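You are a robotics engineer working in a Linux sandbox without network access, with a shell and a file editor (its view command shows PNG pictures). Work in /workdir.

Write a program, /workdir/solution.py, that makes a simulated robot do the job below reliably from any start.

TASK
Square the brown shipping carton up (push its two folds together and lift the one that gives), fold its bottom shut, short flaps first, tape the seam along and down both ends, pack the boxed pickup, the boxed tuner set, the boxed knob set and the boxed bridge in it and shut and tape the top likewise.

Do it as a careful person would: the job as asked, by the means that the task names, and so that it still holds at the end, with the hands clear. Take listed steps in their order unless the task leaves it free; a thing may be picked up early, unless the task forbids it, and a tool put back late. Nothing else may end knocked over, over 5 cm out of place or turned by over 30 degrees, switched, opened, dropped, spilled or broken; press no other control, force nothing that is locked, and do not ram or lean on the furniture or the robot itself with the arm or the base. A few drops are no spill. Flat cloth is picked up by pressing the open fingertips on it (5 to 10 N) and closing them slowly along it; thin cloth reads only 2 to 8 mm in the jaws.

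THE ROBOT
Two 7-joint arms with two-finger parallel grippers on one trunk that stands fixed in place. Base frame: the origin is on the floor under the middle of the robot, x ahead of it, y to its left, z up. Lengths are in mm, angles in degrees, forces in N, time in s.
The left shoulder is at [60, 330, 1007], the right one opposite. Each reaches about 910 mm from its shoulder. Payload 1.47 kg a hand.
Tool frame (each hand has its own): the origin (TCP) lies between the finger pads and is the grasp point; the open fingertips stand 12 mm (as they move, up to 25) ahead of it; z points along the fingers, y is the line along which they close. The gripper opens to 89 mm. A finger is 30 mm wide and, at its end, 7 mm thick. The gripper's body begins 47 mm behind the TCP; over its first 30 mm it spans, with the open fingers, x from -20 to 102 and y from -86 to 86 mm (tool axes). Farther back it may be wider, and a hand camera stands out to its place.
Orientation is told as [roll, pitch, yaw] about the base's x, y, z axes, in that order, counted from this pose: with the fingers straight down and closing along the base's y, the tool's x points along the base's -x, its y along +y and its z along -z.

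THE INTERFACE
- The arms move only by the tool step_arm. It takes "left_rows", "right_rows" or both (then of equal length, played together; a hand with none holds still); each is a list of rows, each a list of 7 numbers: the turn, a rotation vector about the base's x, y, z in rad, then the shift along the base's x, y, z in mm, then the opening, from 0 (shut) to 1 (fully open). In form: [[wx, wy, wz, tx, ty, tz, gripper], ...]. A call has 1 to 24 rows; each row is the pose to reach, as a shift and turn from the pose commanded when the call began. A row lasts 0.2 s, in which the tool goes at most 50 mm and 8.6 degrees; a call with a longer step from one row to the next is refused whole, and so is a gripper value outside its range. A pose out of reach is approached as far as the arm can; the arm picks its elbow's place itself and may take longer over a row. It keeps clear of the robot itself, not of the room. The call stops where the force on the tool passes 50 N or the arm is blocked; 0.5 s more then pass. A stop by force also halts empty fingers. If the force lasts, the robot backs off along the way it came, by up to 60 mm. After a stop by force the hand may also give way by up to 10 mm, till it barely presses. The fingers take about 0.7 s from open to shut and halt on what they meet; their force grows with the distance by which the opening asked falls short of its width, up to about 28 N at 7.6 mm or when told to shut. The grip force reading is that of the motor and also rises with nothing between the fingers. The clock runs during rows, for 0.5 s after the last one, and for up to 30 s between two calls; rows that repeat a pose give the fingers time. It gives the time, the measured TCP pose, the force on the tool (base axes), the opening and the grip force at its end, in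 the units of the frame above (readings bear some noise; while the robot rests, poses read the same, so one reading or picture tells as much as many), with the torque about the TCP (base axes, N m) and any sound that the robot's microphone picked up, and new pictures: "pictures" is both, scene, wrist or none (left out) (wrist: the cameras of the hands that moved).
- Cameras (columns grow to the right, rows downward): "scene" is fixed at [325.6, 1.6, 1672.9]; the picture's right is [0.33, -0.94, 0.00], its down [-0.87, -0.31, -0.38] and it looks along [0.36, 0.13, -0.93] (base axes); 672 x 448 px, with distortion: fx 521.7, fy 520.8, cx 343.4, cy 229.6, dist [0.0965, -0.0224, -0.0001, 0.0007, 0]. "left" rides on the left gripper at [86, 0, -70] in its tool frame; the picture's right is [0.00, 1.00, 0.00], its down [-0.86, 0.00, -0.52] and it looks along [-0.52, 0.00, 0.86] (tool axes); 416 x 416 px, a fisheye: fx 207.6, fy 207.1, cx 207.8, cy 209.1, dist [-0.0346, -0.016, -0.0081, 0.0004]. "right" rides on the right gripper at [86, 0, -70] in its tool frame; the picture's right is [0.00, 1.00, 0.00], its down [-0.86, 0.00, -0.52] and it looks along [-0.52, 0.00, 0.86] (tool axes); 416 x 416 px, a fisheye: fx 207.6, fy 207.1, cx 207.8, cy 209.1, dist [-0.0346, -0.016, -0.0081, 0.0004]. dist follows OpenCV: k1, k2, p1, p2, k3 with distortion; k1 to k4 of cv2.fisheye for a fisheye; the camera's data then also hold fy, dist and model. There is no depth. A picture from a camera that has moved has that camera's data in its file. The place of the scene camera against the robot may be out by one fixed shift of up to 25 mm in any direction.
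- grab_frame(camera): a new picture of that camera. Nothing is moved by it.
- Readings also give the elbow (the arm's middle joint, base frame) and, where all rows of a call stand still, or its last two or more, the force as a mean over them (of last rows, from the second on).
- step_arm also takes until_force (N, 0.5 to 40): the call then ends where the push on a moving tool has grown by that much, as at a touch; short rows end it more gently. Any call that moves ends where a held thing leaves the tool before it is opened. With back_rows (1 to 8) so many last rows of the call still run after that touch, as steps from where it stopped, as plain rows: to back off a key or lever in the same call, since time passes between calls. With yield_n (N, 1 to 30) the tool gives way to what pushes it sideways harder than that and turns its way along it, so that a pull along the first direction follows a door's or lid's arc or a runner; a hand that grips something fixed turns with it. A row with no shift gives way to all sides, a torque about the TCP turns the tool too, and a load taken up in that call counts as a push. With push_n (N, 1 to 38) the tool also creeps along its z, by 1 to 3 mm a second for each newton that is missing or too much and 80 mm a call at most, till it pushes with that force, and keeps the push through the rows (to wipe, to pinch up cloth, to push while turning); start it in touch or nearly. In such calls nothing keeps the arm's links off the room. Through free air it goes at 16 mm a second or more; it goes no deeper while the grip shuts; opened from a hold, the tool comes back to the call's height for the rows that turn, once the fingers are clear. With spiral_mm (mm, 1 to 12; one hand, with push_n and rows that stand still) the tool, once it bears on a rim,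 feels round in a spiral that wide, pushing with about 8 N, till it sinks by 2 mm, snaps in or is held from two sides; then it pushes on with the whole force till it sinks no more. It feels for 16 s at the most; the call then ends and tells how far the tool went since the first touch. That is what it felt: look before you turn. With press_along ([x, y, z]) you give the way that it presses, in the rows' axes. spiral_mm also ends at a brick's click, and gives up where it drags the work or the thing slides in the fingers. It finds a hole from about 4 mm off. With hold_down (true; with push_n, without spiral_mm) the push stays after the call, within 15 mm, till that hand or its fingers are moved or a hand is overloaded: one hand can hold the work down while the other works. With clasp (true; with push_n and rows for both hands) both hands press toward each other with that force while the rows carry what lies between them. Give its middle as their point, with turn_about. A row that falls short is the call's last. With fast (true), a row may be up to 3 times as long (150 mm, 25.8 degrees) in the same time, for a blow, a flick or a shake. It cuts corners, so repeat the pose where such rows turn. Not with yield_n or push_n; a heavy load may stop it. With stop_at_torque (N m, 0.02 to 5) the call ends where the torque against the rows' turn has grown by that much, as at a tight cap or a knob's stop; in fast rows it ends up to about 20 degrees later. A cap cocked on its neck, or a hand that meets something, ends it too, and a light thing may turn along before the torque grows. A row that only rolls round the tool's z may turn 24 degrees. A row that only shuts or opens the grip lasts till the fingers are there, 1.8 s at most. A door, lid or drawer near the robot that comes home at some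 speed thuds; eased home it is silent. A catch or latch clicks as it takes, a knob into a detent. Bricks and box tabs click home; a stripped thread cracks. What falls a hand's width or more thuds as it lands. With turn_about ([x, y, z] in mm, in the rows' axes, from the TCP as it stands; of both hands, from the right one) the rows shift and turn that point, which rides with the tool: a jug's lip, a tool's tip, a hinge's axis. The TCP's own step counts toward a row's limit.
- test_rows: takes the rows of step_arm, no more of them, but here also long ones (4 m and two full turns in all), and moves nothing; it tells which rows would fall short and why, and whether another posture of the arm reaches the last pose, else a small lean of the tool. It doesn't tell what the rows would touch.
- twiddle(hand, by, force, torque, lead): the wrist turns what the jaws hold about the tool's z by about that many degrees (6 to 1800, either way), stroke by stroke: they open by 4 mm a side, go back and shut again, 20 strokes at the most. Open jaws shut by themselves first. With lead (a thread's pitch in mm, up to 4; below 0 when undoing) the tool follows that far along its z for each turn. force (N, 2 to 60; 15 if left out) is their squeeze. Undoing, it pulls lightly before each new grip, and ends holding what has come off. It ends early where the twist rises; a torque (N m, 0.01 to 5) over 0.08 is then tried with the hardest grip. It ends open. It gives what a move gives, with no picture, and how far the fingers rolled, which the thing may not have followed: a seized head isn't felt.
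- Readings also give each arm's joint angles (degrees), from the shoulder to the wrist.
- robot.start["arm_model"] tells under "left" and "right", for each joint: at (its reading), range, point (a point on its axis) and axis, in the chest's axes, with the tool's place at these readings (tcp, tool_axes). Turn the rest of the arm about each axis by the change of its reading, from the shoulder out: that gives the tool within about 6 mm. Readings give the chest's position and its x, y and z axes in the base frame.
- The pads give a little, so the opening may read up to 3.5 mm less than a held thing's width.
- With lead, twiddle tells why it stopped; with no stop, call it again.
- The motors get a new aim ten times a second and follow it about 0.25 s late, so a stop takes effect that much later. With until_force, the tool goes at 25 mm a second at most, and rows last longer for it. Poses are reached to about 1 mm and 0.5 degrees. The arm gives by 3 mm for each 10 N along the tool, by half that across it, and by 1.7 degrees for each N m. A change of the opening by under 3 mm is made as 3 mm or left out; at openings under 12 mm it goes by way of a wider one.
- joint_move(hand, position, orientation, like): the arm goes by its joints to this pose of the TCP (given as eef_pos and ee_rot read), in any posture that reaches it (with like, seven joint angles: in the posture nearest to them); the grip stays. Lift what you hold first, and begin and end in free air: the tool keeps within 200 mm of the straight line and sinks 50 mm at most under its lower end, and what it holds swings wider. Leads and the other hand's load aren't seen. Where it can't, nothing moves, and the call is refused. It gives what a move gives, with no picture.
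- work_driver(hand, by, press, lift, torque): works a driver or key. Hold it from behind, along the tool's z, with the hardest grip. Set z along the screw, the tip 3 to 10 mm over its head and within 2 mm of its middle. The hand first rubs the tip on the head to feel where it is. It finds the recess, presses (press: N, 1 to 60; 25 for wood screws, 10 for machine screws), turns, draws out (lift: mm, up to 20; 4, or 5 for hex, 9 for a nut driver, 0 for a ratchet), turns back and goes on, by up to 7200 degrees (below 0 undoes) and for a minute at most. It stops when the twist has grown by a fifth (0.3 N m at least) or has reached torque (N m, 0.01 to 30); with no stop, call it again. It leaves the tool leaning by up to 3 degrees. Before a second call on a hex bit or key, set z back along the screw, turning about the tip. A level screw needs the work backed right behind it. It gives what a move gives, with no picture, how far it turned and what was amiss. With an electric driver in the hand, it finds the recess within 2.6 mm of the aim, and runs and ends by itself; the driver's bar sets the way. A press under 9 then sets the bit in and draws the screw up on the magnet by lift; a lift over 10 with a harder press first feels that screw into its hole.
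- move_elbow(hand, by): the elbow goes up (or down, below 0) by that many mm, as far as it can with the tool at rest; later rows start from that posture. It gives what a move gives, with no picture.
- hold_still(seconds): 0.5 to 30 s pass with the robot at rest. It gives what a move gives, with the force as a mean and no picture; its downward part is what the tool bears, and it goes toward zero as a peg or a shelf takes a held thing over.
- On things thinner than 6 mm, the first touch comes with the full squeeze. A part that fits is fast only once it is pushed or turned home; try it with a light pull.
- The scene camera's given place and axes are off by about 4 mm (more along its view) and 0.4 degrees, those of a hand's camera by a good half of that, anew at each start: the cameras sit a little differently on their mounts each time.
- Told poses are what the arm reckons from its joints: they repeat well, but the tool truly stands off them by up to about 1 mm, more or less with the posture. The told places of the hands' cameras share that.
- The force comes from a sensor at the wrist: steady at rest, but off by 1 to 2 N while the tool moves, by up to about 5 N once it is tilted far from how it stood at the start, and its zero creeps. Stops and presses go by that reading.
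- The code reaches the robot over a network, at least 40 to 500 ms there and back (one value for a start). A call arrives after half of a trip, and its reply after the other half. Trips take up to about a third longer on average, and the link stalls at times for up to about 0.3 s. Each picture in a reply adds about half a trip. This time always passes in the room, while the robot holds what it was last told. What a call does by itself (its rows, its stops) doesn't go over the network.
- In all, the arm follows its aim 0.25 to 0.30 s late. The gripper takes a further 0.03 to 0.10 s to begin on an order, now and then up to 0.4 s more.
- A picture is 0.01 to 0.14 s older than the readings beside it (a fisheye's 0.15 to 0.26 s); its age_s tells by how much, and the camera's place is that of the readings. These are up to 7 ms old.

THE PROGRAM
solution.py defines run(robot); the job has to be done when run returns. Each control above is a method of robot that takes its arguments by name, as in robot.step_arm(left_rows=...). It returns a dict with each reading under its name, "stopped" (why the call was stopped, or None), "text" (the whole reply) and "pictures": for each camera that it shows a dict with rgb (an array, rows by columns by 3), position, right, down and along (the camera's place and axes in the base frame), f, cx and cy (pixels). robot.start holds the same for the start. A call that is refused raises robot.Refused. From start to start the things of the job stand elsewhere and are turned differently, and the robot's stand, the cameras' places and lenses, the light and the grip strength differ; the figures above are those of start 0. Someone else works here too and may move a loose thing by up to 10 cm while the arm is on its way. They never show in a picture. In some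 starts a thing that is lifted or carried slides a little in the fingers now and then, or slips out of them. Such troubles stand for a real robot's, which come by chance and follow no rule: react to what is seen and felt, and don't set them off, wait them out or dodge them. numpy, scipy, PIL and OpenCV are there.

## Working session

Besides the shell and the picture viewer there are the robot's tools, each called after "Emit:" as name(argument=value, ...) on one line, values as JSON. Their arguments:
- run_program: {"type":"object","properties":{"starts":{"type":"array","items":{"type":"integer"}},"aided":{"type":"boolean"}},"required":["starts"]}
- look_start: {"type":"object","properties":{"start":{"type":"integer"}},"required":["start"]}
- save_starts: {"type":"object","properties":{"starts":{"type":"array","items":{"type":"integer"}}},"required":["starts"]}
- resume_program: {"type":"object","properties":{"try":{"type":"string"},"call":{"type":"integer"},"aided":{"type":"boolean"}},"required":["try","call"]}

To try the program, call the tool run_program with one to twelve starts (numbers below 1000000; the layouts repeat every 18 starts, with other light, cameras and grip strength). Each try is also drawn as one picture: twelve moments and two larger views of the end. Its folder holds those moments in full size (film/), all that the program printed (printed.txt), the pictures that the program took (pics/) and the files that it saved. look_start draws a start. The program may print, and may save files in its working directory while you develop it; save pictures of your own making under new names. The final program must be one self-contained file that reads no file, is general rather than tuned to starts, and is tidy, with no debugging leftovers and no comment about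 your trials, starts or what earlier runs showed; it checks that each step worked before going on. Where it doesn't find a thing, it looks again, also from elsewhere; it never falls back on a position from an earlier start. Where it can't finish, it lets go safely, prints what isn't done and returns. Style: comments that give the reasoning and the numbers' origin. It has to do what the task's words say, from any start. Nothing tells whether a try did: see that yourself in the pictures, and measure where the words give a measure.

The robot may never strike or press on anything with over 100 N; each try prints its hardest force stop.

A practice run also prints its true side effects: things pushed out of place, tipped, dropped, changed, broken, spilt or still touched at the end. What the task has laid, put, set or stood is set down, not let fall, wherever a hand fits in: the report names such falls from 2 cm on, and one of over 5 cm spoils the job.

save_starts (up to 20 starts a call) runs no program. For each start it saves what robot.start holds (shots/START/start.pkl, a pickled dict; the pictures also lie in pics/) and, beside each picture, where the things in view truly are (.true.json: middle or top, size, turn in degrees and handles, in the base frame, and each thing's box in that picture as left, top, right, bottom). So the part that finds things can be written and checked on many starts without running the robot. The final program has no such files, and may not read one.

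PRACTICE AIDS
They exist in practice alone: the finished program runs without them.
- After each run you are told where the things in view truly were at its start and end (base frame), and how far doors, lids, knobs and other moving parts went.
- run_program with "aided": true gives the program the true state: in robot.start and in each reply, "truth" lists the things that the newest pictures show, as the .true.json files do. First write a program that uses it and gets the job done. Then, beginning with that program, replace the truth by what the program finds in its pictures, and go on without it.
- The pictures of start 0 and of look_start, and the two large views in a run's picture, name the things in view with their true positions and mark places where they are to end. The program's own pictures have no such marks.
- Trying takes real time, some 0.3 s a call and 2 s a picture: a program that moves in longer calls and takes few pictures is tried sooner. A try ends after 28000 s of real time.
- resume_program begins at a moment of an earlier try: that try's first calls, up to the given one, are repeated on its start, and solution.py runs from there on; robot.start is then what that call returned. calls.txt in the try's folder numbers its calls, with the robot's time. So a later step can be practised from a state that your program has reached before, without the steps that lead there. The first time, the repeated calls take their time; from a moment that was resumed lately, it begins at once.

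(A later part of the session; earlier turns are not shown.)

```bash
cd /workdir && cat src/p2_plan.py; sed -n 1,200p src/p3_steps.py
```

```text
# ------------------------------------------------------------------ planning

def block_outline(place, long, wide):
    """Points round a block's footprint."""
    steps = np.linspace(-0.5, 0.5, 7)
    return np.array([place.at(a * long, b * wide) for a in steps for b in steps if 0.5 in (abs(a), abs(b))])


def gun_outline(gun):
    """Points round the gun as it lies: handle, roll and head (u is the roll's side)."""
    handle = [(e, u) for e in np.linspace(HANDLE_END, 20, 8) for u in (-HANDLE_HALF, HANDLE_HALF)]
    roll = [(ROLL[0] + ROLL_RADIUS * cos(a), -ROLL[1] + ROLL_RADIUS * sin(a)) for a in range(0, 360, 20)]
    head = [(140, 15), (175, 0), (195, -33), (183, -46), (140, -25)]
    return np.array([gun.at(e, u) for e, u in handle + roll + head])


def packing_pose(carton):
    """The most that packing asks of an arm: a box above the flaps at the far end."""
    return entry_pose(stack_pose(carton, *BOXES['tuner set'], FLOOR, 14), FLOOR)


def cheapest(places, quick, slow):
    """The place with the least sum of two costs; the slow one is only worked out where it can matter."""
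    best, least = None, math.inf
    for cost, place in sorted(((quick(place), place) for place in places), key=lambda pair: pair[0]):
        if cost >= least:
            break
        cost += slow(place)
        if cost < least:
            best, least = place, cost
    return best


class Bench:
    """What stands on the table, as last seen."""

    def __init__(self, mat, leaflet):
        # The table ends 25 mm before the mat and 20 to its right; to its left lie loose guitar parts.
        self.front, self.left = mat.c[0] - MAT_DEEP, mat.c[1] + MAT_WIDE
        self.area = (self.front - 25, mat.c[1] - MAT_WIDE - 20), (max(leaflet.c[0], mat.c[0] + MAT_DEEP) + 30, self.left + 170)
        self.leaflet = leaflet
        self.gun, self.boxes = None, dict.fromkeys(BOXES)       # the boxes that are still to be packed

    def before_leaflet(self, points):
        """The room between points and the leaflet, which leans back."""
        return np.min((self.leaflet.c - points) @ (self.leaflet.e - 0.2 * Z))

    def box_outlines(self, but=None):
        return [block_outline(box, *box.size[:2]) for name, box in self.boxes.items() if name != but]

    def mistaken(self, unseen):
        """The boxes that were seen in one and the same place; the narrowest is 45 wide."""
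        seen = [box for name, box in self.boxes.items() if name not in unseen]
        return [box.name for box in seen if sum(norm(box.c - other.c) < 35 for other in seen) > 1]

    def squaring_place(self, flat, mirror, goal):
        """The nearest place where the fingers have room at both folds."""
        outlines = [gun_outline(self.gun), *self.box_outlines()]

        def crowding(place):
            corners = block_outline(place, 2 * HALF_HIGH, 2 * FLAT_WIDE + 80)
            total = 0.02 * place.off(flat) + 4 * (place.off(flat) > 1)
            total += max(0, 3 - flat.towards(place, 0.5).gap(outlines[0], FLAT_DEEP, FLAT_WIDE))
            for outline in outlines:
                # A finger stands 8 mm off its fold and is 30 wide; the pair spans 90.
                room = min(place.gap(outline, FLAT_DEEP, FLAT_WIDE), place.gap(outline, 45, FLAT_WIDE + 40))
                total += float(np.interp(room, [-200, 3, 6, 20], [410, 6, 2, 0]))
            total += max(0, self.front + 20 - corners[:, 0].min())      # flaps may overhang, walls not
            total += 0.3 * max(0, corners[:, 1].max() - self.left - 100)
            return total + 0.5 * max(0, abs(place.yaw + 5) - 15)

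        def awkwardness(place):
            total = sum(strain(hand, beside_fold(place, side, 120)) for hand, side in HANDS.items())
            total += self.tightness(tips(place.at(0, -65 * mirror, 20), leaning(-mirror * place.u, 32), 0.7, -PAD))
            return 0.3 * (total + pitches(*(lying_place(place, mirror), goal)[::mirror])[0])

        return cheapest((Place(flat.c[0] + dx, flat.c[1] + dy, TABLE, flat.yaw + turned)
                         for dx in range(-120, 41, 10) for dy in range(-90, 91, 10)
                         for turned in (0, -20, -10, -5, 5, 10, 20)), crowding, awkwardness)

    def standing_places(self, z):
        places = (Place(x, y, z, yaw) for x in range(360, 601, 10) for y in range(-160, 201, 10)
                  for yaw in (-18, -12, -6, 0))
        return [place for place in places if place.c[0] > self.front + 90 and place.c[1] < self.left]

    def taping_place(self, z, now=None):
        """Where the gun reaches both ends of the carton; it stays where it is `now` if that will do."""
        gun, boxes = gun_outline(self.gun), self.box_outlines()

        def crowding(place):
            total = max(0, 95 - place.gap(gun, HALF_LONG, HALF_WIDE))
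            for box in boxes:
                gap = place.gap(box, HALF_LONG, HALF_WIDE)
                total += max(0, 30 - gap) + 0.05 * max(0, 75 - gap)
            total += max(0, self.front + HALF_LONG - place.c[0]) + max(0, 255 - self.before_leaflet(place.raised(TABLE).c))
            total += max(0, place.c[1] + 60 - self.left) - 4 * (place is now)
            return total + 0.01 * abs(place.c[1] - 30) + 0.01 * abs(place.c[0] - 500) + 0.1 * abs(place.yaw + 6)

        def awkwardness(place):
            rollers = ((HALF_LONG + 25, LID + 12, FAR_PITCH), (-HALF_LONG - 12, LID + 12, NEAR_PITCH),
                       (-HALF_LONG - 12, LID - 50, NEAR_PITCH), (-HALF_LONG - 32, LID + 50, 55))
            total = sum(strain('right', gun_pose(place.at(e, 0, up), place.e, pitch)) for e, up, pitch in rollers) / 2
            total += strain('left', holding_pose(place, 50))
            if self.boxes:
                cost, back, _ = pitches(place, place)
                total += cost + self.tightness(*map(clasp(place.raised(UPRIGHT + 20), back, HALF_WIDE + 25), (1, -1)))
                total += sum(strain(hand, packing_pose(place)) for hand in HANDS)
            return 0.3 * total

        return cheapest(self.standing_places(z) + ([now] if now else []), crowding, awkwardness)

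    def packing_place(self, name, carton):
        """Where to slide the carton so that a box can be fetched, or None."""
        gun, boxes = gun_outline(self.gun), np.vstack(self.box_outlines())
        box = self.boxes[name].c[None]

        def cost(place):
            return 0.2 * place.off(carton) - min(230, place.gap(box, HALF_LONG, HALF_WIDE))

        free = (place for place in sorted(self.standing_places(UPRIGHT), key=cost)
                if place.gap(gun, HALF_LONG, HALF_WIDE) > 50
                and min(carton.towards(place, k / 5).gap(boxes, HALF_LONG, HALF_WIDE) for k in range(1, 6)) > 8)
        return next((place for place in itertools.islice(free, 0, 200, 20) if self.way_to(name, place)), None)

    def way_to(self, name, carton):
        """(hand, pose, None) to grasp a box, (hand, pose, last pose) to slide it first, or None.

        Leaning jaws reach farther, but hold a box by its edges only. So it is rather
        slid to where they can be upright, if its way there is free. Over 12 degrees,
        the higher finger would miss the box's side.
        """
        for leans, least_gap in (((0,), 6), ((0, 6, 12), -math.inf)):
            grasp = self.pick(self.boxes[name], carton, leans)
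            way = (*grasp[1:], None) if grasp and grasp[0] > 4 else self.pull(name, carton, leans, least_gap)
            if way:
                return way
        return None

    def hand_room(self, pose, carton=None, but=None):
        """How far the hand stays from all but the box, or the gun's handle, that it goes for."""
        points = hand_outline(pose)
        gaps = [Place(*self.gun.at(ROLL[0], -ROLL[1]), self.gun.yaw).gap(points, 52, 55, GUN_HALF),
                self.before_leaflet(points)]
        gaps += [box.gap(points, *box.size / 2) for name, box in self.boxes.items() if name != but]
        if but != 'gun':
            gaps.append(Place(*self.gun.at(42, -14), self.gun.yaw).gap(points, 154, 31, GUN_HALF))
        if carton:
            gaps.append(carton.gap(points, HALF_LONG + 3, HALF_WIDE + 3, LONG_RISE + LONG_FLAP))
        return min(gaps)

    def gun_is_ready(self, carton):
        """Whether the gun lies so that the right hand can roll it up for work."""
        gun = self.gun
        return (abs(wrap(gun.yaw)) < 30 and (carton.c - gun.c) @ carton.u > HALF_WIDE + 100
                and norm(from_shoulder('right', gun.c)[:2]) < 615)

    def way_to_gun(self, carton):
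        """(grasp, goal) to bring a gun that isn't ready to the table's right edge, or None."""
        gun, ways = self.gun, []
        # With its camera away from the tip, the hand can't turn it all the way at one go.
        for (camera, yaw), lean in itertools.product(((1, 5), (-1, 40)), (0, 18, -18, 35, -35)):
            pose = Pose(gun.c + 3 * Z, leaning(camera * gun.e, lean), 0.6)
            room = min(self.hand_room(pose, carton, 'gun'), hand_outline(pose)[9:, 2].min() - TABLE)
            if room > 2 and stretch('right', pose) < 630 and abs(twist('right', pose)) < 150:
                goal = Place(np.clip(self.front + 150, 430, 480), self.area[0][1] + 95, gun.c[2], yaw)
                ways.append(((pose, goal), 10 * camera - abs(lean)))
        return best_of(ways, -math.inf) if (gun.c - carton.c) @ carton.u < 0 else None

    def tightness(self, *poses):
        """A cost for poses of a hand that have less than 15 mm of room."""
        return sum(2 * max(0, 15 - self.hand_room(pose)) for pose in poses)

    def pick(self, box, carton, leans):
        """(room, hand, pose) of the best grasp across the box, or None."""
        long, wide, high = box.size
        best = None
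        for hand, side, lean in itertools.product(HANDS, (1, -1), leans):
            home = -unit(from_shoulder(hand, box.c) * (1, 1, 0))
            R = turn(np.cross(Z, home), lean) @ leaning(side * box.e)
            pose = tips(box.at(side * (HAND_BACK - long / 2), 0, high / 2 - GRIP_DEPTH), R, wide / JAWS)
            pose = Pose(pose.p, R, (wide + 20) / JAWS)
            if stretch(hand, pose) < 634 and abs(twist(hand, pose)) < 165 and stretch(hand, packing_pose(carton)) < 638:
                room = self.hand_room(pose, carton, box.name)
                merit = min(room, 20) - 0.3 * lean - 0.005 * stretch(hand, pose)
                if best is None or merit > best[0]:
                    best = merit, room, hand, pose
        return best and best[1:]

    def pull(self, name, carton, leans, least_gap):
        """(hand, first pose, last pose) to slide a box to where it can be grasped, or None."""
        box = self.boxes[name]
        long, wide, high = box.size
        others = np.vstack([gun_outline(self.gun), block_outline(carton, 2 * HALF_LONG, 2 * HALF_WIDE),
                            *self.box_outlines(but=name)])
        goals = []
        for far, way in itertools.product(range(30, 211, 30), range(0, 360, 20)):
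            goal = Place(*(box.c + far * (turn(Z, way) @ X)), box.yaw)
            tight = min(box.towards(goal, share).gap(others, long / 2, wide / 2) for share in (0.25, 0.5, 0.75, 1))
            inside = self.front + 50 < goal.c[0] and goal.c[1] < max(box.c[1], self.left + 40)
            grasp = inside and tight > least_gap and self.pick(box.at_place(goal), carton, leans)
            if grasp and grasp[0] > 6:
                goals.append((0.1 * far - min(grasp[0], 20) + 2 * max(0, 6 - tight), goal))
        for _, goal in sorted(goals, key=lambda g: g[0])[:12]:
            ways = []
            for hand, lean, heading in itertools.product(HANDS, (0, 15, 25, 35, 45), range(-135, 136, 45)):
                home = -unit(from_shoulder(hand, box.c) * (1, 1, 0))
                R = turn(np.cross(Z, home), lean) @ leaning(turn(Z, heading) @ -home)
                poses = [touching(place.at(z=high / 2), Z, R, 0.0) for place in (box, goal)]
                if max(stretch(hand, pose) for pose in poses) < 632:
                    room = min(self.hand_room(pose, carton, name) for pose in poses)
                    # With the hand nearly in line with its forearm, the arm strays from its way.
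                    bend = min(22, *(posture(hand, pose)[5] for pose in poses))
                    ways.append((min(room, 25) - 0.2 * lean - 0.02 * abs(heading) + 2 * bend, room, hand, poses))
            if ways:
                _, room, hand, poses = max(ways, key=lambda w: w[0])
                if room > 5:
                    return (hand, *poses)
        return None


def find_bench(views):
    mat = find_mat(views)
    # Without the leaflet in sight, nothing is planned far beyond the mat.
    return mat and Bench(mat, find_leaflet(views, mat) or Place(*mat.at(MAT_DEEP + 50), 0))


# ------------------------------------------------------------------ the carton

def press(arms, hand, normal, force, free, stiffness, limit=12.0):
    """Go on against a surface until it pushes back with about `force`.

    `free` is the force read in free air. Tells how far the hand had to go.
    """
    gone = 0.0
    for _ in range(6):
        missing = force - (arms.force(hand) - free) @ normal
        if abs(missing) < 0.25 * force:
            return gone
        step = float(np.clip(missing / stiffness, -4, 4))
        gone += step
        if abs(gone) > limit:
            break
        arms.move(**{hand: shifted(arms.aim[hand], -step * normal)})
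    raise Trouble('the %s hand does not feel the surface where it was seen' % hand)


def on_top(flat, side, height):
    return tips(flat.at(0, 110 * side, height), leaning(side * flat.u), 0.7)


def beside_fold(flat, side, height):
    return tips(flat.at(0, (FLAT_WIDE + 8) * side, height), leaning(side * flat.u), 0.7, -PAD)


def slide_flat(arms, flat, goal):
    """Press on the flat carton's walls and take it along: pads grip twice as well as the table."""
    # Along the line in which they close, the fingers give and creep by about 10 mm.
    goal = Place(*(goal.c + np.clip((goal.c - flat.c) @ flat.e, -10, 10) * flat.e), goal.yaw)
    free = {h: arms.force(h) for h in HANDS}
    arms.both(lambda s: on_top(flat, s, 2 * BOARD), mm=6)
    for h in HANDS:
        press(arms, h, Z, 7, free[h], 3)
    height = {side: arms.aim[h].p[2] - tip_length(0.7) - TABLE for h, side in HANDS.items()}
    arms.both(lambda s: [on_top(flat.towards(goal, k / 4), s, height[s]) for k in range(1, 5)], mm=10, degrees=2)
    arms.both(lambda s: on_top(goal, s, 60), mm=15)


def clasp(place, pitch, half):
    """Fingertips on both long walls, `half` from the middle, the hands pitched about u."""
    def pose(side):
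        # Leaning out by 35 degrees clears the flaps. Pitched back, a hand also has to lean out
        # further than its shoulder lies, or it comes in line with its forearm and the wrist locks.
        out = side * place.u
        reach = from_shoulder('left' if side > 0 else 'right', place.c)
        most = np.clip(bearing((reach @ place.e, -reach @ out)) + 2, 35, 58)
        R = leaning(out, np.interp(pitch, [-25, 0], [most, 35]), up=cos(pitch) * Z + sin(pitch) * place.e)
        return tips(place.c + half * out, R, 0.7, edge=-PAD)
    return pose


SQUEEZE = HALF_WIDE - 5     # the arms' give makes 5 mm about 10 N, ten times the carton's weight
TURN_HEIGHT = TABLE + 175   # the flaps' corners swing 165 round the middle of the walls


def pitches(back_at, ahead_at):
    """(strain, pitch back, pitch ahead) for a quarter turn between two places.

    Pitched back too far, a hand comes in line with its forearm; pitched ahead
    too far, it is out of reach.
    """
    def cost(back):
        return sum(strain(hand, clasp(place, pitch, SQUEEZE)(side)) for hand, side in HANDS.items()
                   for place, pitch in ((back_at, back), (ahead_at, back + 90))) + 0.01 * abs(back + 25)
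    return min((cost(back), back, back + 90) for back in range(-50, -4, 5))


def lying_place(flat, mirror):
    """Where squaring up leaves the carton, on a short wall."""
    return Place(*flat.at(0, 25 * mirror, HALF_LONG), flat.yaw)


def quarter_turn(arms, start, goal, first, last):
    """Clasp the carton at `start`, lift it, pitch it and set it down at `goal`."""
    def through(steps, **speed):
        arms.both(lambda s: [clasp(*step)(s) for step in steps], **speed)

    through([(start, first, SQUEEZE)], mm=4)
    arms.clasping = True
    carried = [(start.towards(goal, k / 15).raised(TURN_HEIGHT + 30 * sin(12 * k)), first + (last - first) * k / 15,
                SQUEEZE) for k in range(16)]
    through(carried + [(goal.raised(goal.c[2] + 12), last, SQUEEZE)], mm=20)
    down = goal.raised(goal.c[2] - 3)
    through([(down, last, SQUEEZE)], mm=4)
    arms.clasping = False
    through([(down, last, HALF_WIDE + 6), (down, last, HALF_WIDE + 25)], mm=7)


def square_up(arms, flat, mirror, goal):
    """Open the flat carton to a tube and stand it at `goal`, bottom up.

    `mirror` is 1 where the short panel on top lies to the left, else -1.
    The carton is a four-bar linkage. Pushed together, both folds rise round the
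    crease beneath. Its creases keep only about 0.6 of a bend, so they are bent
    on to 135 degrees before the tube is rolled on to a short wall.
    """
    u = mirror * flat.u

    def folds(opened, tilt, squeeze, sink, long_lean, short_lean, shift):
        crease = flat.c + (shift - 30) * u + 3 * Z
        give = 3 * min(1, opened / 60) - squeeze
        long = crease + 210 * (cos(tilt) * u + sin(tilt) * Z) + give * u
        short = crease + 150 * (sin(opened - tilt) * Z - cos(opened - tilt) * u) - give * u
        long[2] = max(long[2] - sink / 3, TABLE + 2)
        short[2] = max(short[2] - sink, TABLE + 2 + 2 * PAD * sin(short_lean))
        return {mirror: tips(long, leaning(u, long_lean), 0.7, -PAD),
                -mirror: tips(short, leaning(-u, short_lean), 0.7, -PAD)}

    def through(stages, **speed):
        arms.both(lambda s: [folds(*stage)[s] for stage in stages], **speed)

    def span():
        return norm(arms.pose('left').p - arms.pose('right').p)

    def push():
        return (arms.force('left') - arms.force('right')) @ flat.u / 2

    if arms.both(lambda s: beside_fold(flat, s, 2), mm=5, until=6):
        raise Trouble('a finger came down on something beside the folds')
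    # Lying flat, the linkage is near its dead point. It starts to give, slowly, at about 30 N
    # once the folds are free to rise. If it only comes up as a plank, it is laid down and
    # taken afresh: pushed harder in the air, it would snap open and hit the table.
    arms.clasping = True
    for force in (35, 39, 41):
        squeeze = 17
        for _ in range(5):
            through([(0, 0, squeeze, 0, 0, 0, 0)], mm=5)
            if push() > force - 1.5:
                break
            squeeze += min(4, (force + 1 - push()) / 2)     # a millimetre a side adds about 2 N
        flat_span = span()
        through([(opened, opened * 5 / 12, squeeze, 0, 0, 0, 0) for opened in (3, 6, 6, 6, 6, 6, 8, 10, 12, 12, 12, 15, 18)])
        if span() < flat_span - 2.2:        # half of what 18 degrees make
            break
        through([(0, 0, give, 0, 0, 0, 0) for give in (10, -6)], mm=6)
    else:
        raise Trouble('the folds did not give')
    through([(24, 10, squeeze - 4, 0, 0, 0, 0)] * 4)
    through([(30, 12.5, 10, 3, 0, 0, 0), (36, 15, 5, 6, 0, 0, 0),
             (42, 18, 3, 7, 0, 0, 0), (60, 26, 2, 8, 4, 4, 15), (75, 33, 2, 9, 8, 8, 30), (90, 41, 2, 10, 12, 12, 50),
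             (105, 50, 2, 10, 12, 12, 70), (120, 59, 2, 10, 12, 12, 90), (135, 68, 2, 10, 12, 12, 110),
             (137, 69, 2, 10, 12, 12, 110)], mm=20, degrees=4)
    through([(135, 76, 2, 10, 12, 22, 120), (126, 82, 2, 10, 12, 28, 125), (116, 87, 2, 10, 12, 32, 130)],
            mm=20, degrees=4)
    through([(108, 89, 2, 10, 12, 32, 130), (100, 90, 2, 10, 12, 32, 130), (95, 90, 2, 10, 12, 32, 130)],
            mm=20, degrees=4)
    # The upper fingers rest in the groove of their corner. Leaning by more than
    # their angle of friction (under 45 degrees), they slide out of it and down the wall.
    through([(95, 90, 2, 10, lean, 32, 130) for lean in (28, 44, 60)], degrees=6)
    through([(95, 90, 2, 55, 60, 32, 130)], mm=4)
    # It would sag the way it came, so the hand on that side stays while the other moves up.
    free = 'right' if mirror == 1 else 'left'
    arms.move(mm=4, **{free: shifted(arms.aim[free], 15 * Z - 25 * u)})
    lying = lying_place(flat, mirror)
    first, last = pitches(*(lying, goal)[::mirror])[1:][::mirror]
    steps = [(60, 0.2, 82, 100), (40, 0.45, 81, 100), (20, 0.7, 80, 95), (0, 1, 80, 90)]
    arms.both(lambda s: [clasp(lying.raised(lying.c[2] + up), share * first, guard if s == mirror else other)(s)
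                         for up, share, guard, other in steps], mm=20, degrees=5)
    quarter_turn(arms, lying, goal, first, last)


def turn_over(arms, carton, goal):
    """Two quarter turns, holding the walls 20 mm from their middle towards the open top.

    That keeps the hands above the gun and the boxes when the carton stands low.
    """
    _, last, first = pitches(goal, carton)
    lying = Place(*goal.at(-30)[:2], TABLE + HALF_LONG, goal.yaw)
    for start, end in ((carton.raised(ON_FLAPS - 20), lying), (lying, goal.raised(UPRIGHT + 20))):
        arms.both(lambda s: [clasp(start.raised(start.c[2] + 70), 20, HALF_WIDE + 40)(s),
                             clasp(start, first, HALF_WIDE + 12)(s)], mm=25)
        quarter_turn(arms, start, end, first, last)


def slide_carton(arms, carton, goal):
    """Clasp the upright carton and slide it over the table."""
    start, end = carton.raised(UPRIGHT + 20), goal.raised(UPRIGHT + 20)
    arms.both(lambda s: [clasp(start.raised(UPRIGHT + 170), 0, HALF_WIDE + 40)(s),
                         clasp(start, 0, HALF_WIDE + 12)(s)], mm=25)
    arms.both(clasp(start, 0, SQUEEZE), mm=4)
    arms.both(lambda s: [clasp(start.towards(end, k / 3), 0, SQUEEZE)(s) for k in (1, 2, 3)], mm=12, degrees=3)
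    arms.both(lambda s: [clasp(end, 0, HALF_WIDE + off)(s) for off in (6, 25)], mm=7)


def on_flap(carton, out, hinge, rise_, angle, along):
    """A point on the outside of a flap bent in by `angle`, and the normal there."""
    normal = cos(angle) * out + sin(angle) * Z
    point = carton.c + hinge * out + rise_ * Z + along * (cos(angle) * Z - sin(angle) * out)
    return point + BOARD / 2 * normal, normal


def end_hands(carton):
    """The hand for each end of the carton: the far one goes to the nearer arm."""
    return {1: 'left', -1: 'right'} if carton.c[1] > 0 else {1: 'right', -1: 'left'}
```

```bash
cd /workdir && sed -n 200,575p src/p3_steps.py
```

```text
def fold_short_flaps(arms, carton, starts, deepest):
    """Bend in one short flap and then the other, the free hand backing the light carton.

    They keep about half of a bend, so they go well past flat.
    """
    hands = end_hands(carton)
    # Both lean back, for reach and to miss each other; the near one as far as its flap lets it.
    backing = {1: leaning(carton.e, -8), -1: leaning(carton.e, -45)}

    def flap(end, angle, along, off=0):
        point, normal = on_flap(carton, end * carton.e, SHORT_HINGE, SHORT_RISE, angle, along)
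        R = leaning(carton.e, -15)
        if end < 0:     # 7 degrees towards its own arm is all that the long flaps leave room for
            R = turn(carton.e, -7 * HANDS[hands[end]]) @ leaning(carton.e, np.interp(angle, [80, 125], [-48, -25]))
        return touching(point + off * normal, normal, R, 0.0)

    def wall(end, off, up=0):
        return touching(carton.at(end * (HALF_LONG + off), 0, 30 + up), end * carton.e, backing[end], 0.0)

    def aside(end, pose):
        return shifted(pose, 110 * HANDS[hands[end]] * carton.u)

    def fold(end):
        start = starts[end]
        way = [flap(end, a, 62) for a in np.linspace(start, max(60, start), 8)]
        arms.move(mm=12, **{hands[end]: way})
        # From here on the push is mostly downward. The way back follows the same arc,
        # because going straight up would drag the carton along.
        way = [flap(end, a, 62 - (a - 60) / 10) for a in np.linspace(max(60, start), deepest[end], 8)]
        arms.move(mm=12, **{hands[end]: way + way[-1:] * 3, hands[-end]: wall(-end, 30)})
        arms.move(mm=20, **{hands[end]: way[::-2] + [flap(end, 40, 62), flap(end, 10, 80, 10)]})

    first = flap(1, starts[1], 62, 18)
    arms.move(**{hands[1]: [aside(1, flap(1, 0, 115, 20)), shifted(first, 25 * Z), first],
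                 hands[-1]: [aside(-1, wall(-1, 50, 130)), wall(-1, 30, 30), wall(-1, 12)]})
    arms.move(mm=6, **{hands[-1]: wall(-1, 1)})
    fold(1)
    arms.move(mm=25, **{hands[1]: [wall(1, 18, 50), wall(1, 12)],
                        hands[-1]: [flap(-1, 0, 40, 35), flap(-1, starts[-1], 62, 15)]})
    arms.move(mm=6, **{hands[1]: wall(1, 2)})
    fold(-1)
    arms.move(**{hands[end]: aside(end, flap(end, 0, 115, 20)) for end in (1, -1)})


def fold_long_flaps(arms, carton, starts):
    """Crease the long flaps one after the other while the short ones are held down."""
    def edge(side, angle, up):
        point, _ = on_flap(carton, side * carton.u, LONG_HINGE, LONG_RISE, angle, LONG_FLAP)
        return tips(point + up * Z, leaning(side * carton.u, 15 + max(0, angle) * 2 / 3), 0.7, edge=-4)

    def face(side, angle, along, off=0):
        point, normal = on_flap(carton, side * carton.u, LONG_HINGE, LONG_RISE, angle, along)
        return touching(point + off * normal, normal, leaning(side * carton.u, 45), 0.7)

    def crease(hand, start):
        # Pushed on its face, the flap would shove the light carton away. Pressed
        # on its top edge, it folds with little push to the side.
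        side = HANDS[hand]
        angles = np.linspace(start, max(45, start), 12)
        arms.move(mm=12, **{hand: [edge(side, start, 6)] + [edge(side, angle, -3.5) for angle in angles]})
        arms.move(mm=12, **{hand: [face(side, *step) for step in ((55, 66), (65, 60), (75, 56), (85, 54), (95, 54))]})

    def over_short_flaps(height):
        return tips(carton.at(0, 32, SHORT_RISE + height), leaning(carton.u), 1.0)

    arms.move(left=[over_short_flaps(130), over_short_flaps(60)],
              right=[edge(-1, starts[1], 60), edge(-1, starts[1], 20)])
    arms.move(mm=10, left=over_short_flaps(2))
    crease('right', starts[1])
    # The right flap now holds the short ones, and the right hand the carton.
    arms.move(left=[over_short_flaps(115), edge(1, starts[0], 40), edge(1, starts[0], 20)])
    crease('left', starts[0])
    arms.both(lambda s: [face(s, angle, 54) for angle in (75, 60, 45, 30)] + [face(s, 20, 90, 50)], mm=20)


def holding_pose(carton, height):
    """A finger over each long flap at the near end, 30 mm from the seam.

    The hand leans away to the near left, which leaves the far half to the gun.
    """
    return tips(carton.at(-57, 0, LID + height), leaning(turn(Z, 129) @ carton.e, 45), 1.0, edge=PAD)


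def hold_shut(arms, carton):
    """The left hand holds both long flaps down."""
    above = holding_pose(carton, 70)
    # Leaning sideways first keeps the hand out of line with its forearm, where the wrist is singular.
    arms.move(left=[Pose(above.p + 40 * Z, leaning(carton.u, 45)), above])
    free = arms.force('left')
    arms.move(mm=10, left=holding_pose(carton, -4))
    press(arms, 'left', Z, 11, free, 2)


# ------------------------------------------------------------------ the gun

# The gun's pitch: the angle from the seam ahead of it (towards the robot) up to
# its handle. The blade meets the surface under the roller from 47 degrees on
# where the roller runs down a wall, so it passes the near wall at less.
FAR_PITCH, NEAR_PITCH = 102, 35
# The gun is heavy, rolls when it falls and lives by the table's edge, so
# it is carried low: with its roller 12 mm over the highest box.
LOW = TABLE + 36 + 12 + ROLLER_RADIUS


def gun_pose(roller, e, pitch):
    """The pose of a gun that stands on edge with its roller's middle at `roller`."""
    x = cos(pitch) * e - sin(pitch) * Z
    R = axes(np.cross(Z, e), x)
    return Pose(roller - R @ ROLLER, R)


def gun_grasp(place):
    return Pose(place.c + 2 * Z, leaning(place.e), 0.55)


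class Gun:
    """The tape gun, from when the right hand takes it until it is put back."""

    def __init__(self, arms, eyes):
        self.arms, self.eyes = arms, eyes
        self.home = None        # where it was first found
        self.seat = None        # its pose in the tool frame; None while it is only shifted
        self.carton = None      # what it is working on

    def move(self, poses, **speed):
        """Move the gun, rather than the hand, through the poses."""
        turns = [pose.R @ self.seat.R.T for pose in poses]
        self.arms.move(right=[Pose(pose.p - R @ self.seat.p, R) for pose, R in zip(poses, turns)], **speed)

    def check_seat(self, most=math.inf):
        """See how it now sits in the jaws; its roller may have strayed by `most` mm."""
        # The roll is out of the camera's sight only if the grip is near the handle's end.
        self.seat = self.eyes.gun_seat(self.seat) or Pose(85 * X, np.eye(3))
        if norm(self.seat.p + self.seat.R @ ROLLER - ROLLER) > most:
            raise Trouble('the gun has slid in the jaws')

    @staticmethod
    def rolling_up(place):
        """From lying to upright. Lifted flat, its weight would swing it down in the
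        jaws, so it is first rolled up on the table over the rim of its roller."""
        pivot = place.at(0, -ROLLER[1] - ROLLER_RADIUS, -GUN_HALF - 2)
        rolled = [Pose(pivot + turn(place.e, a) @ (place.c - pivot), turn(place.e, a) @ leaning(place.e))
                  for a in (0, 5, 15, 25, 35, 45, 55, 70)]
        return rolled[:-1] + [Pose(rolled[-2].p + 30 * Z, rolled[-1].R), gun_pose(place.raised(LOW).at(105, -10), place.e, 40)]

    def grasp(self, pose):
        arms = self.arms
        if arms.move(mm=5, until=6, right=pose):
            raise Trouble('the fingers came down on the gun')
        arms.grip('right', 0.0)
        if abs(arms.width('right') - 2 * HANDLE_HALF + 2) > 3:
            arms.grip('right', pose.grip)
            raise Trouble("the jaws did not find the gun's handle")
        arms.holding['right'] = 'gun'
        self.seat = self.carton = None

    def release(self):
        self.arms.holding['right'] = None
        self.arms.grip('right', 0.55)
        self.arms.move(right=shifted(self.arms.aim['right'], 120 * Z))

    def take(self, place):
        self.grasp(gun_grasp(place))
        self.seat = Pose(2 * Z, np.eye(3))
        self.move(self.rolling_up(place)[1:], mm=25, degrees=5)

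    def put_back(self):
        if self.carton:
            self.lift_off()
        way = self.rolling_up(self.home)[::-1]
        self.move(way[:1], mm=30, degrees=6)
        self.check_seat()
        self.move(way[1:], mm=20, degrees=5)
        self.release()

    def lift_off(self):
        """From anywhere along the strip: off the carton, and down at its right."""
        hand, carton = self.arms.aim['right'], self.carton
        gun = Pose(hand.p + hand.R @ self.seat.p, hand.R @ self.seat.R)
        along, _, up = (gun.p + gun.R @ ROLLER - carton.c) @ carton.R
        gun = shifted(gun, 18 * np.sign(along) * (abs(along) > HALF_LONG - 10) * carton.e)
        self.move([gun], mm=6)
        if along > HALF_LONG - 10:
            way = [shifted(gun, max(0, LOW - carton.c[2] - up) * Z), gun_pose(carton.raised(LOW).at(150, -150), carton.e, 75)]
        else:
            way = [shifted(gun, max(0, LID + 32 - up) * Z), gun_pose(carton.at(0, -130, LID + 32), carton.e, 45),
                   gun_pose(carton.raised(LOW).at(40, -155), carton.e, 45)]
        self.move(way, mm=30, degrees=6)
        self.carton = None

    def relay(self, grasp, start, goal):
        """Take the lying gun just over the table from one place to another, round the side that the wrist allows."""
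        def pose(share, turned, up):
            R = turn(Z, share * turned)
            return Pose(start.towards(goal, share).at(z=up) + R @ (grasp.p - start.c), R @ grasp.R)

        def heading(pose):
            return twist('right', pose) + bearing(from_shoulder('right', pose.p))

        self.grasp(grasp)
        turned = heading(pose(1, goal.yaw - start.yaw, 0)) - heading(grasp)
        self.arms.move(mm=15, degrees=4, right=[pose(k / 8, turned, 10) for k in range(9)] + [pose(1, turned, 0)])
        self.release()

    def tape(self, carton):
        """One strip: up the far wall, along the seam, down the near wall, cut."""
        arms, e = self.arms, carton.e
        error = np.zeros(3)     # what the roller felt: where the carton is, against where it was seen

        def roller(along, up, pitch, facing, force):
            """The roller on the carton at (along, up), where its surface is turned by
            `facing` from the far wall's (0) over the top's (90) to the near wall's (180)."""
            normal = cos(facing) * e + sin(facing) * Z
            pose = gun_pose(carton.at(along, 0, up) + ROLLER_RADIUS * normal + error, e, pitch)
            # Arm and grip give at the roller: 1.6 N/mm along the gun and 0.59 across
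            # it, and the gun's own weight lowers it by up to 3 mm.
            x, y = pose.R[:, 0], pose.R[:, 1]
            return shifted(pose, -force * (x * (normal @ x) / 1.6 + y * (normal @ y) / 0.59) - 3 * cos(pitch) * y)

        def feel(facing, pitch, force):
            """Press on with this force. On the top that corrects the height, elsewhere the place along the seam."""
            normal = cos(facing) * e + sin(facing) * Z
            across = sin(pitch + facing) ** 2
            gone = press(arms, 'right', normal, force, free, 1 / (across / 0.59 + (1 - across) / 1.6))
            error[:] -= gone * (Z if facing == 90 else e / cos(facing))
            return abs(gone)

        def behind(aside, height):
            return touching(carton.at(50, aside, top + height), Z, leaning(carton.u, 30), 0.6)

        top, foot = LID, LID - 50
        self.move([gun_pose(carton.raised(LOW).at(150, -150), e, 75), gun_pose(carton.raised(LOW).at(140, -20), e, 95)],
                  mm=30, degrees=6)
        self.carton = carton
        self.check_seat(18)
        self.move([roller(HALF_LONG + 14, foot, FAR_PITCH, 0, 0)], mm=20)
        self.check_seat(18)
        free = arms.force('right')
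        # The tape takes from about 3.5 N on, and the held carton slides from about 6.
        self.move([roller(HALF_LONG, foot, FAR_PITCH, 0, 5.2)], mm=4)
        feel(0, FAR_PITCH, 5.2)
        self.move([roller(HALF_LONG, top - 8, 100, 0, 5.2)], mm=8)
        if 'rip' not in arms.heard:
            raise Trouble('no tape came off the roll')
        self.move([roller(HALF_LONG, top - 2, 100, 0, 5)]
                  + [roller(HALF_LONG - 1, top, 100 - f / 3, f, 5 + f / 60) for f in range(15, 91, 15)]
                  + [roller(35, top, 64, 90, 6.5)], mm=8, degrees=4)
        self.check_seat(45)
        feel(90, 64, 6.5)
        # The tape now holds the flaps. The left hand makes way for the gun and then
        # holds the carton behind it, on the seam, so that the roller can't turn it.
        held = arms.aim['left']
        arms.move(left=[shifted(held, 40 * Z + 20 * carton.u), shifted(held, 50 * Z + 110 * carton.u), behind(130, 50)])
        self.move([roller(-30, top, 52, 90, 6), roller(-90, top, 42, 90, 5.5)], mm=10, degrees=4)
        arms.move(left=[behind(8, 30), behind(8, 12)])
        unloaded = arms.force('left')
        arms.move(mm=5, left=behind(8, -6))
        press(arms, 'left', Z, 15, unloaded, 2.5)
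        feel(90, 42, 5.5)
        # Pushed up, the roller gives way towards the top, so under load it would hang on
        # the near edge. It goes round ever more lightly, and presses on again just below.
        self.move([roller(1 - HALF_LONG, top, 45 - facing / 18, facing, force)
                   for facing, force in ((90, 5), (105, 4), (120, 3), (135, 2), (150, 1), (165, 0))]
                  + [roller(-HALF_LONG - 3, top - 5, NEAR_PITCH, 180, 0)], mm=5, degrees=4)
        for _ in range(3):      # again, if the roller was found off the wall at the foot
            self.move([roller(-HALF_LONG, top - 7, NEAR_PITCH, 180, 5)], mm=6)
            feel(180, NEAR_PITCH, 5)
            self.move([roller(-HALF_LONG, foot, NEAR_PITCH, 180, 5)], mm=6)
            if feel(180, NEAR_PITCH, 5) < 3:
                break
        for pitch in (48, 55, 60, 65):
            self.move([roller(-HALF_LONG, foot, pitch, 180, 5)], degrees=3)
            if 'snap' in arms.heard:
                break
        else:
            raise Trouble('the blade did not cut the tape')
        self.lift_off()
        arms.move(left=behind(60, 80))


# ------------------------------------------------------------------ the boxes

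GRIP_DEPTH = 15     # the knuckles of a hand that sets a box on the floor are then level with the hinges
HAND_BACK = 60      # a box's end sticks out this far behind the fingers, just beyond the hand's back
INSIDE_LONG = HALF_LONG - BOARD
CEILING = UPRIGHT + SHORT_RISE - BOARD / 2      # the underside of the shut short flaps
CARRY_HEIGHT = 1000.0


def slide_box(arms, hand, first, last):
    """Press on a box's top and take it along."""
    free = arms.force(hand)
    arms.move(mm=5, **{hand: shifted(first, -2 * Z)})
    press(arms, hand, Z, 6, free, 2.2)
    arms.move(mm=12, **{hand: shifted(arms.aim[hand], last.p - first.p)})
    arms.move(**{hand: [shifted(last, 20 * Z), over(hand, last)]})


def over(hand, pose, height=CARRY_HEIGHT):
    return within_reach(hand, shifted(pose, (height - pose.p[2]) * Z))


def grasp_box(arms, hand, box, grasp):
    wide = box.size[1]
    if arms.move(mm=5, until=5, **{hand: grasp}):
        raise Trouble('the fingers came down on the ' + box.name)
    arms.grip(hand, (wide - 5.5) / JAWS)        # about 20 N, which spares the thin card
    if abs(arms.width(hand) - wide) > 3.5:
        arms.grip(hand, grasp.grip)
        raise Trouble('the jaws did not find the ' + box.name)
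    arms.holding[hand] = box.name
    lifted = Pose(grasp.p, grasp.R)
    arms.move(mm=25, **{hand: [shifted(lifted, 60 * Z), over(hand, lifted)]})


def return_box(arms, hand, grasp):
    """Set a held box down where it was taken."""
    held = Pose(grasp.p, grasp.R)
    arms.move(**{hand: over(hand, arms.aim[hand])})
    arms.move(**{hand: arms.swing(hand, over(hand, held)) + [shifted(held, 40 * Z)]})
    arms.move(mm=5, until=5, **{hand: shifted(held, -3 * Z)})
    arms.holding[hand] = None
    arms.grip(hand, grasp.grip)


def stack_pose(carton, size, end, level, gap):
    """The hand's pose that sets a box on `level`, `gap` from the wall at that end.

    The camera is over the carton's middle. Between the rigid walls the knuckles
    let the jaws open to 54 mm, and to 57 with the hand 14 degrees askew, which
    the 52 mm pickup needs to come free.
    """
    _, wide, high = size
    skew = 14 if wide > 51 else 0
    point = carton.at(end * (INSIDE_LONG - gap - HAND_BACK * cos(skew) - wide / 2 * sin(skew)))
    point[2] = level + high - GRIP_DEPTH
    R = leaning(turn(Z, skew) @ (-end * carton.e))
    return Pose(tips(point, R, wide / JAWS).p, R)


def entry_pose(seat, level):
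    """Over the seat, with the box 12 mm above the open flaps."""
    return shifted(seat, (UPRIGHT + LONG_RISE + LONG_FLAP + 12 - level) * Z)


def set_box(arms, hand, box, carton, end, level, slack):
    """Lower the box until it is borne, at most `slack` over `level`, and let go.

    Tells on what level it rests, or None if it met something higher up and is still held.
    """
    wide = box.size[1]
    clear = stack_pose(carton, box.size, end, level, 14)
    # The two lower boxes leave 10 mm between them only if each lies against its end
    # wall. So each is moved up to the wall, which at worst pushes the carton a little.
    seat = stack_pose(carton, box.size, end, level, -2 if level < FLOOR + 10 else 5)
    arms.move(mm=20, **{hand: entry_pose(clear, level)})
    if not arms.move(mm=8, until=6, **{hand: shifted(clear, max(FLOOR + 50 - level, 15) * Z)}):
        arms.move(mm=5, **{hand: shifted(seat, max(FLOOR + 46 - level, 12) * Z)})
        arms.move(mm=5, until=6, **{hand: shifted(seat, -12 * Z)})
    short = arms.pose(hand).p[2] - seat.p[2]
    if short > slack:
        arms.move(mm=15, **{hand: entry_pose(arms.aim[hand], level + short)})
        return None
    arms.holding[hand] = None
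    arms.grip(hand, (wide + 3.3) / JAWS)
    arms.move(mm=8, **{hand: shifted(arms.aim[hand], 24 * Z)})
    # Once the fingers are over the box they shut, which draws the knuckles in from the flaps.
    arms.grip(hand, min(0.3, (wide - 8) / JAWS))
    if arms.width(hand) > wide - 5:
        arms.holding[hand] = box.name
        raise Trouble('the %s came up with the fingers' % box.name)
    arms.move(mm=20, **{hand: [shifted(arms.aim[hand], -14 * end * carton.e + 20 * Z), over(hand, clear)]})
    # Up to 14 mm come from the box sitting lower in the jaws, not from what it rests on.
    return level + short * (short > 14)
```

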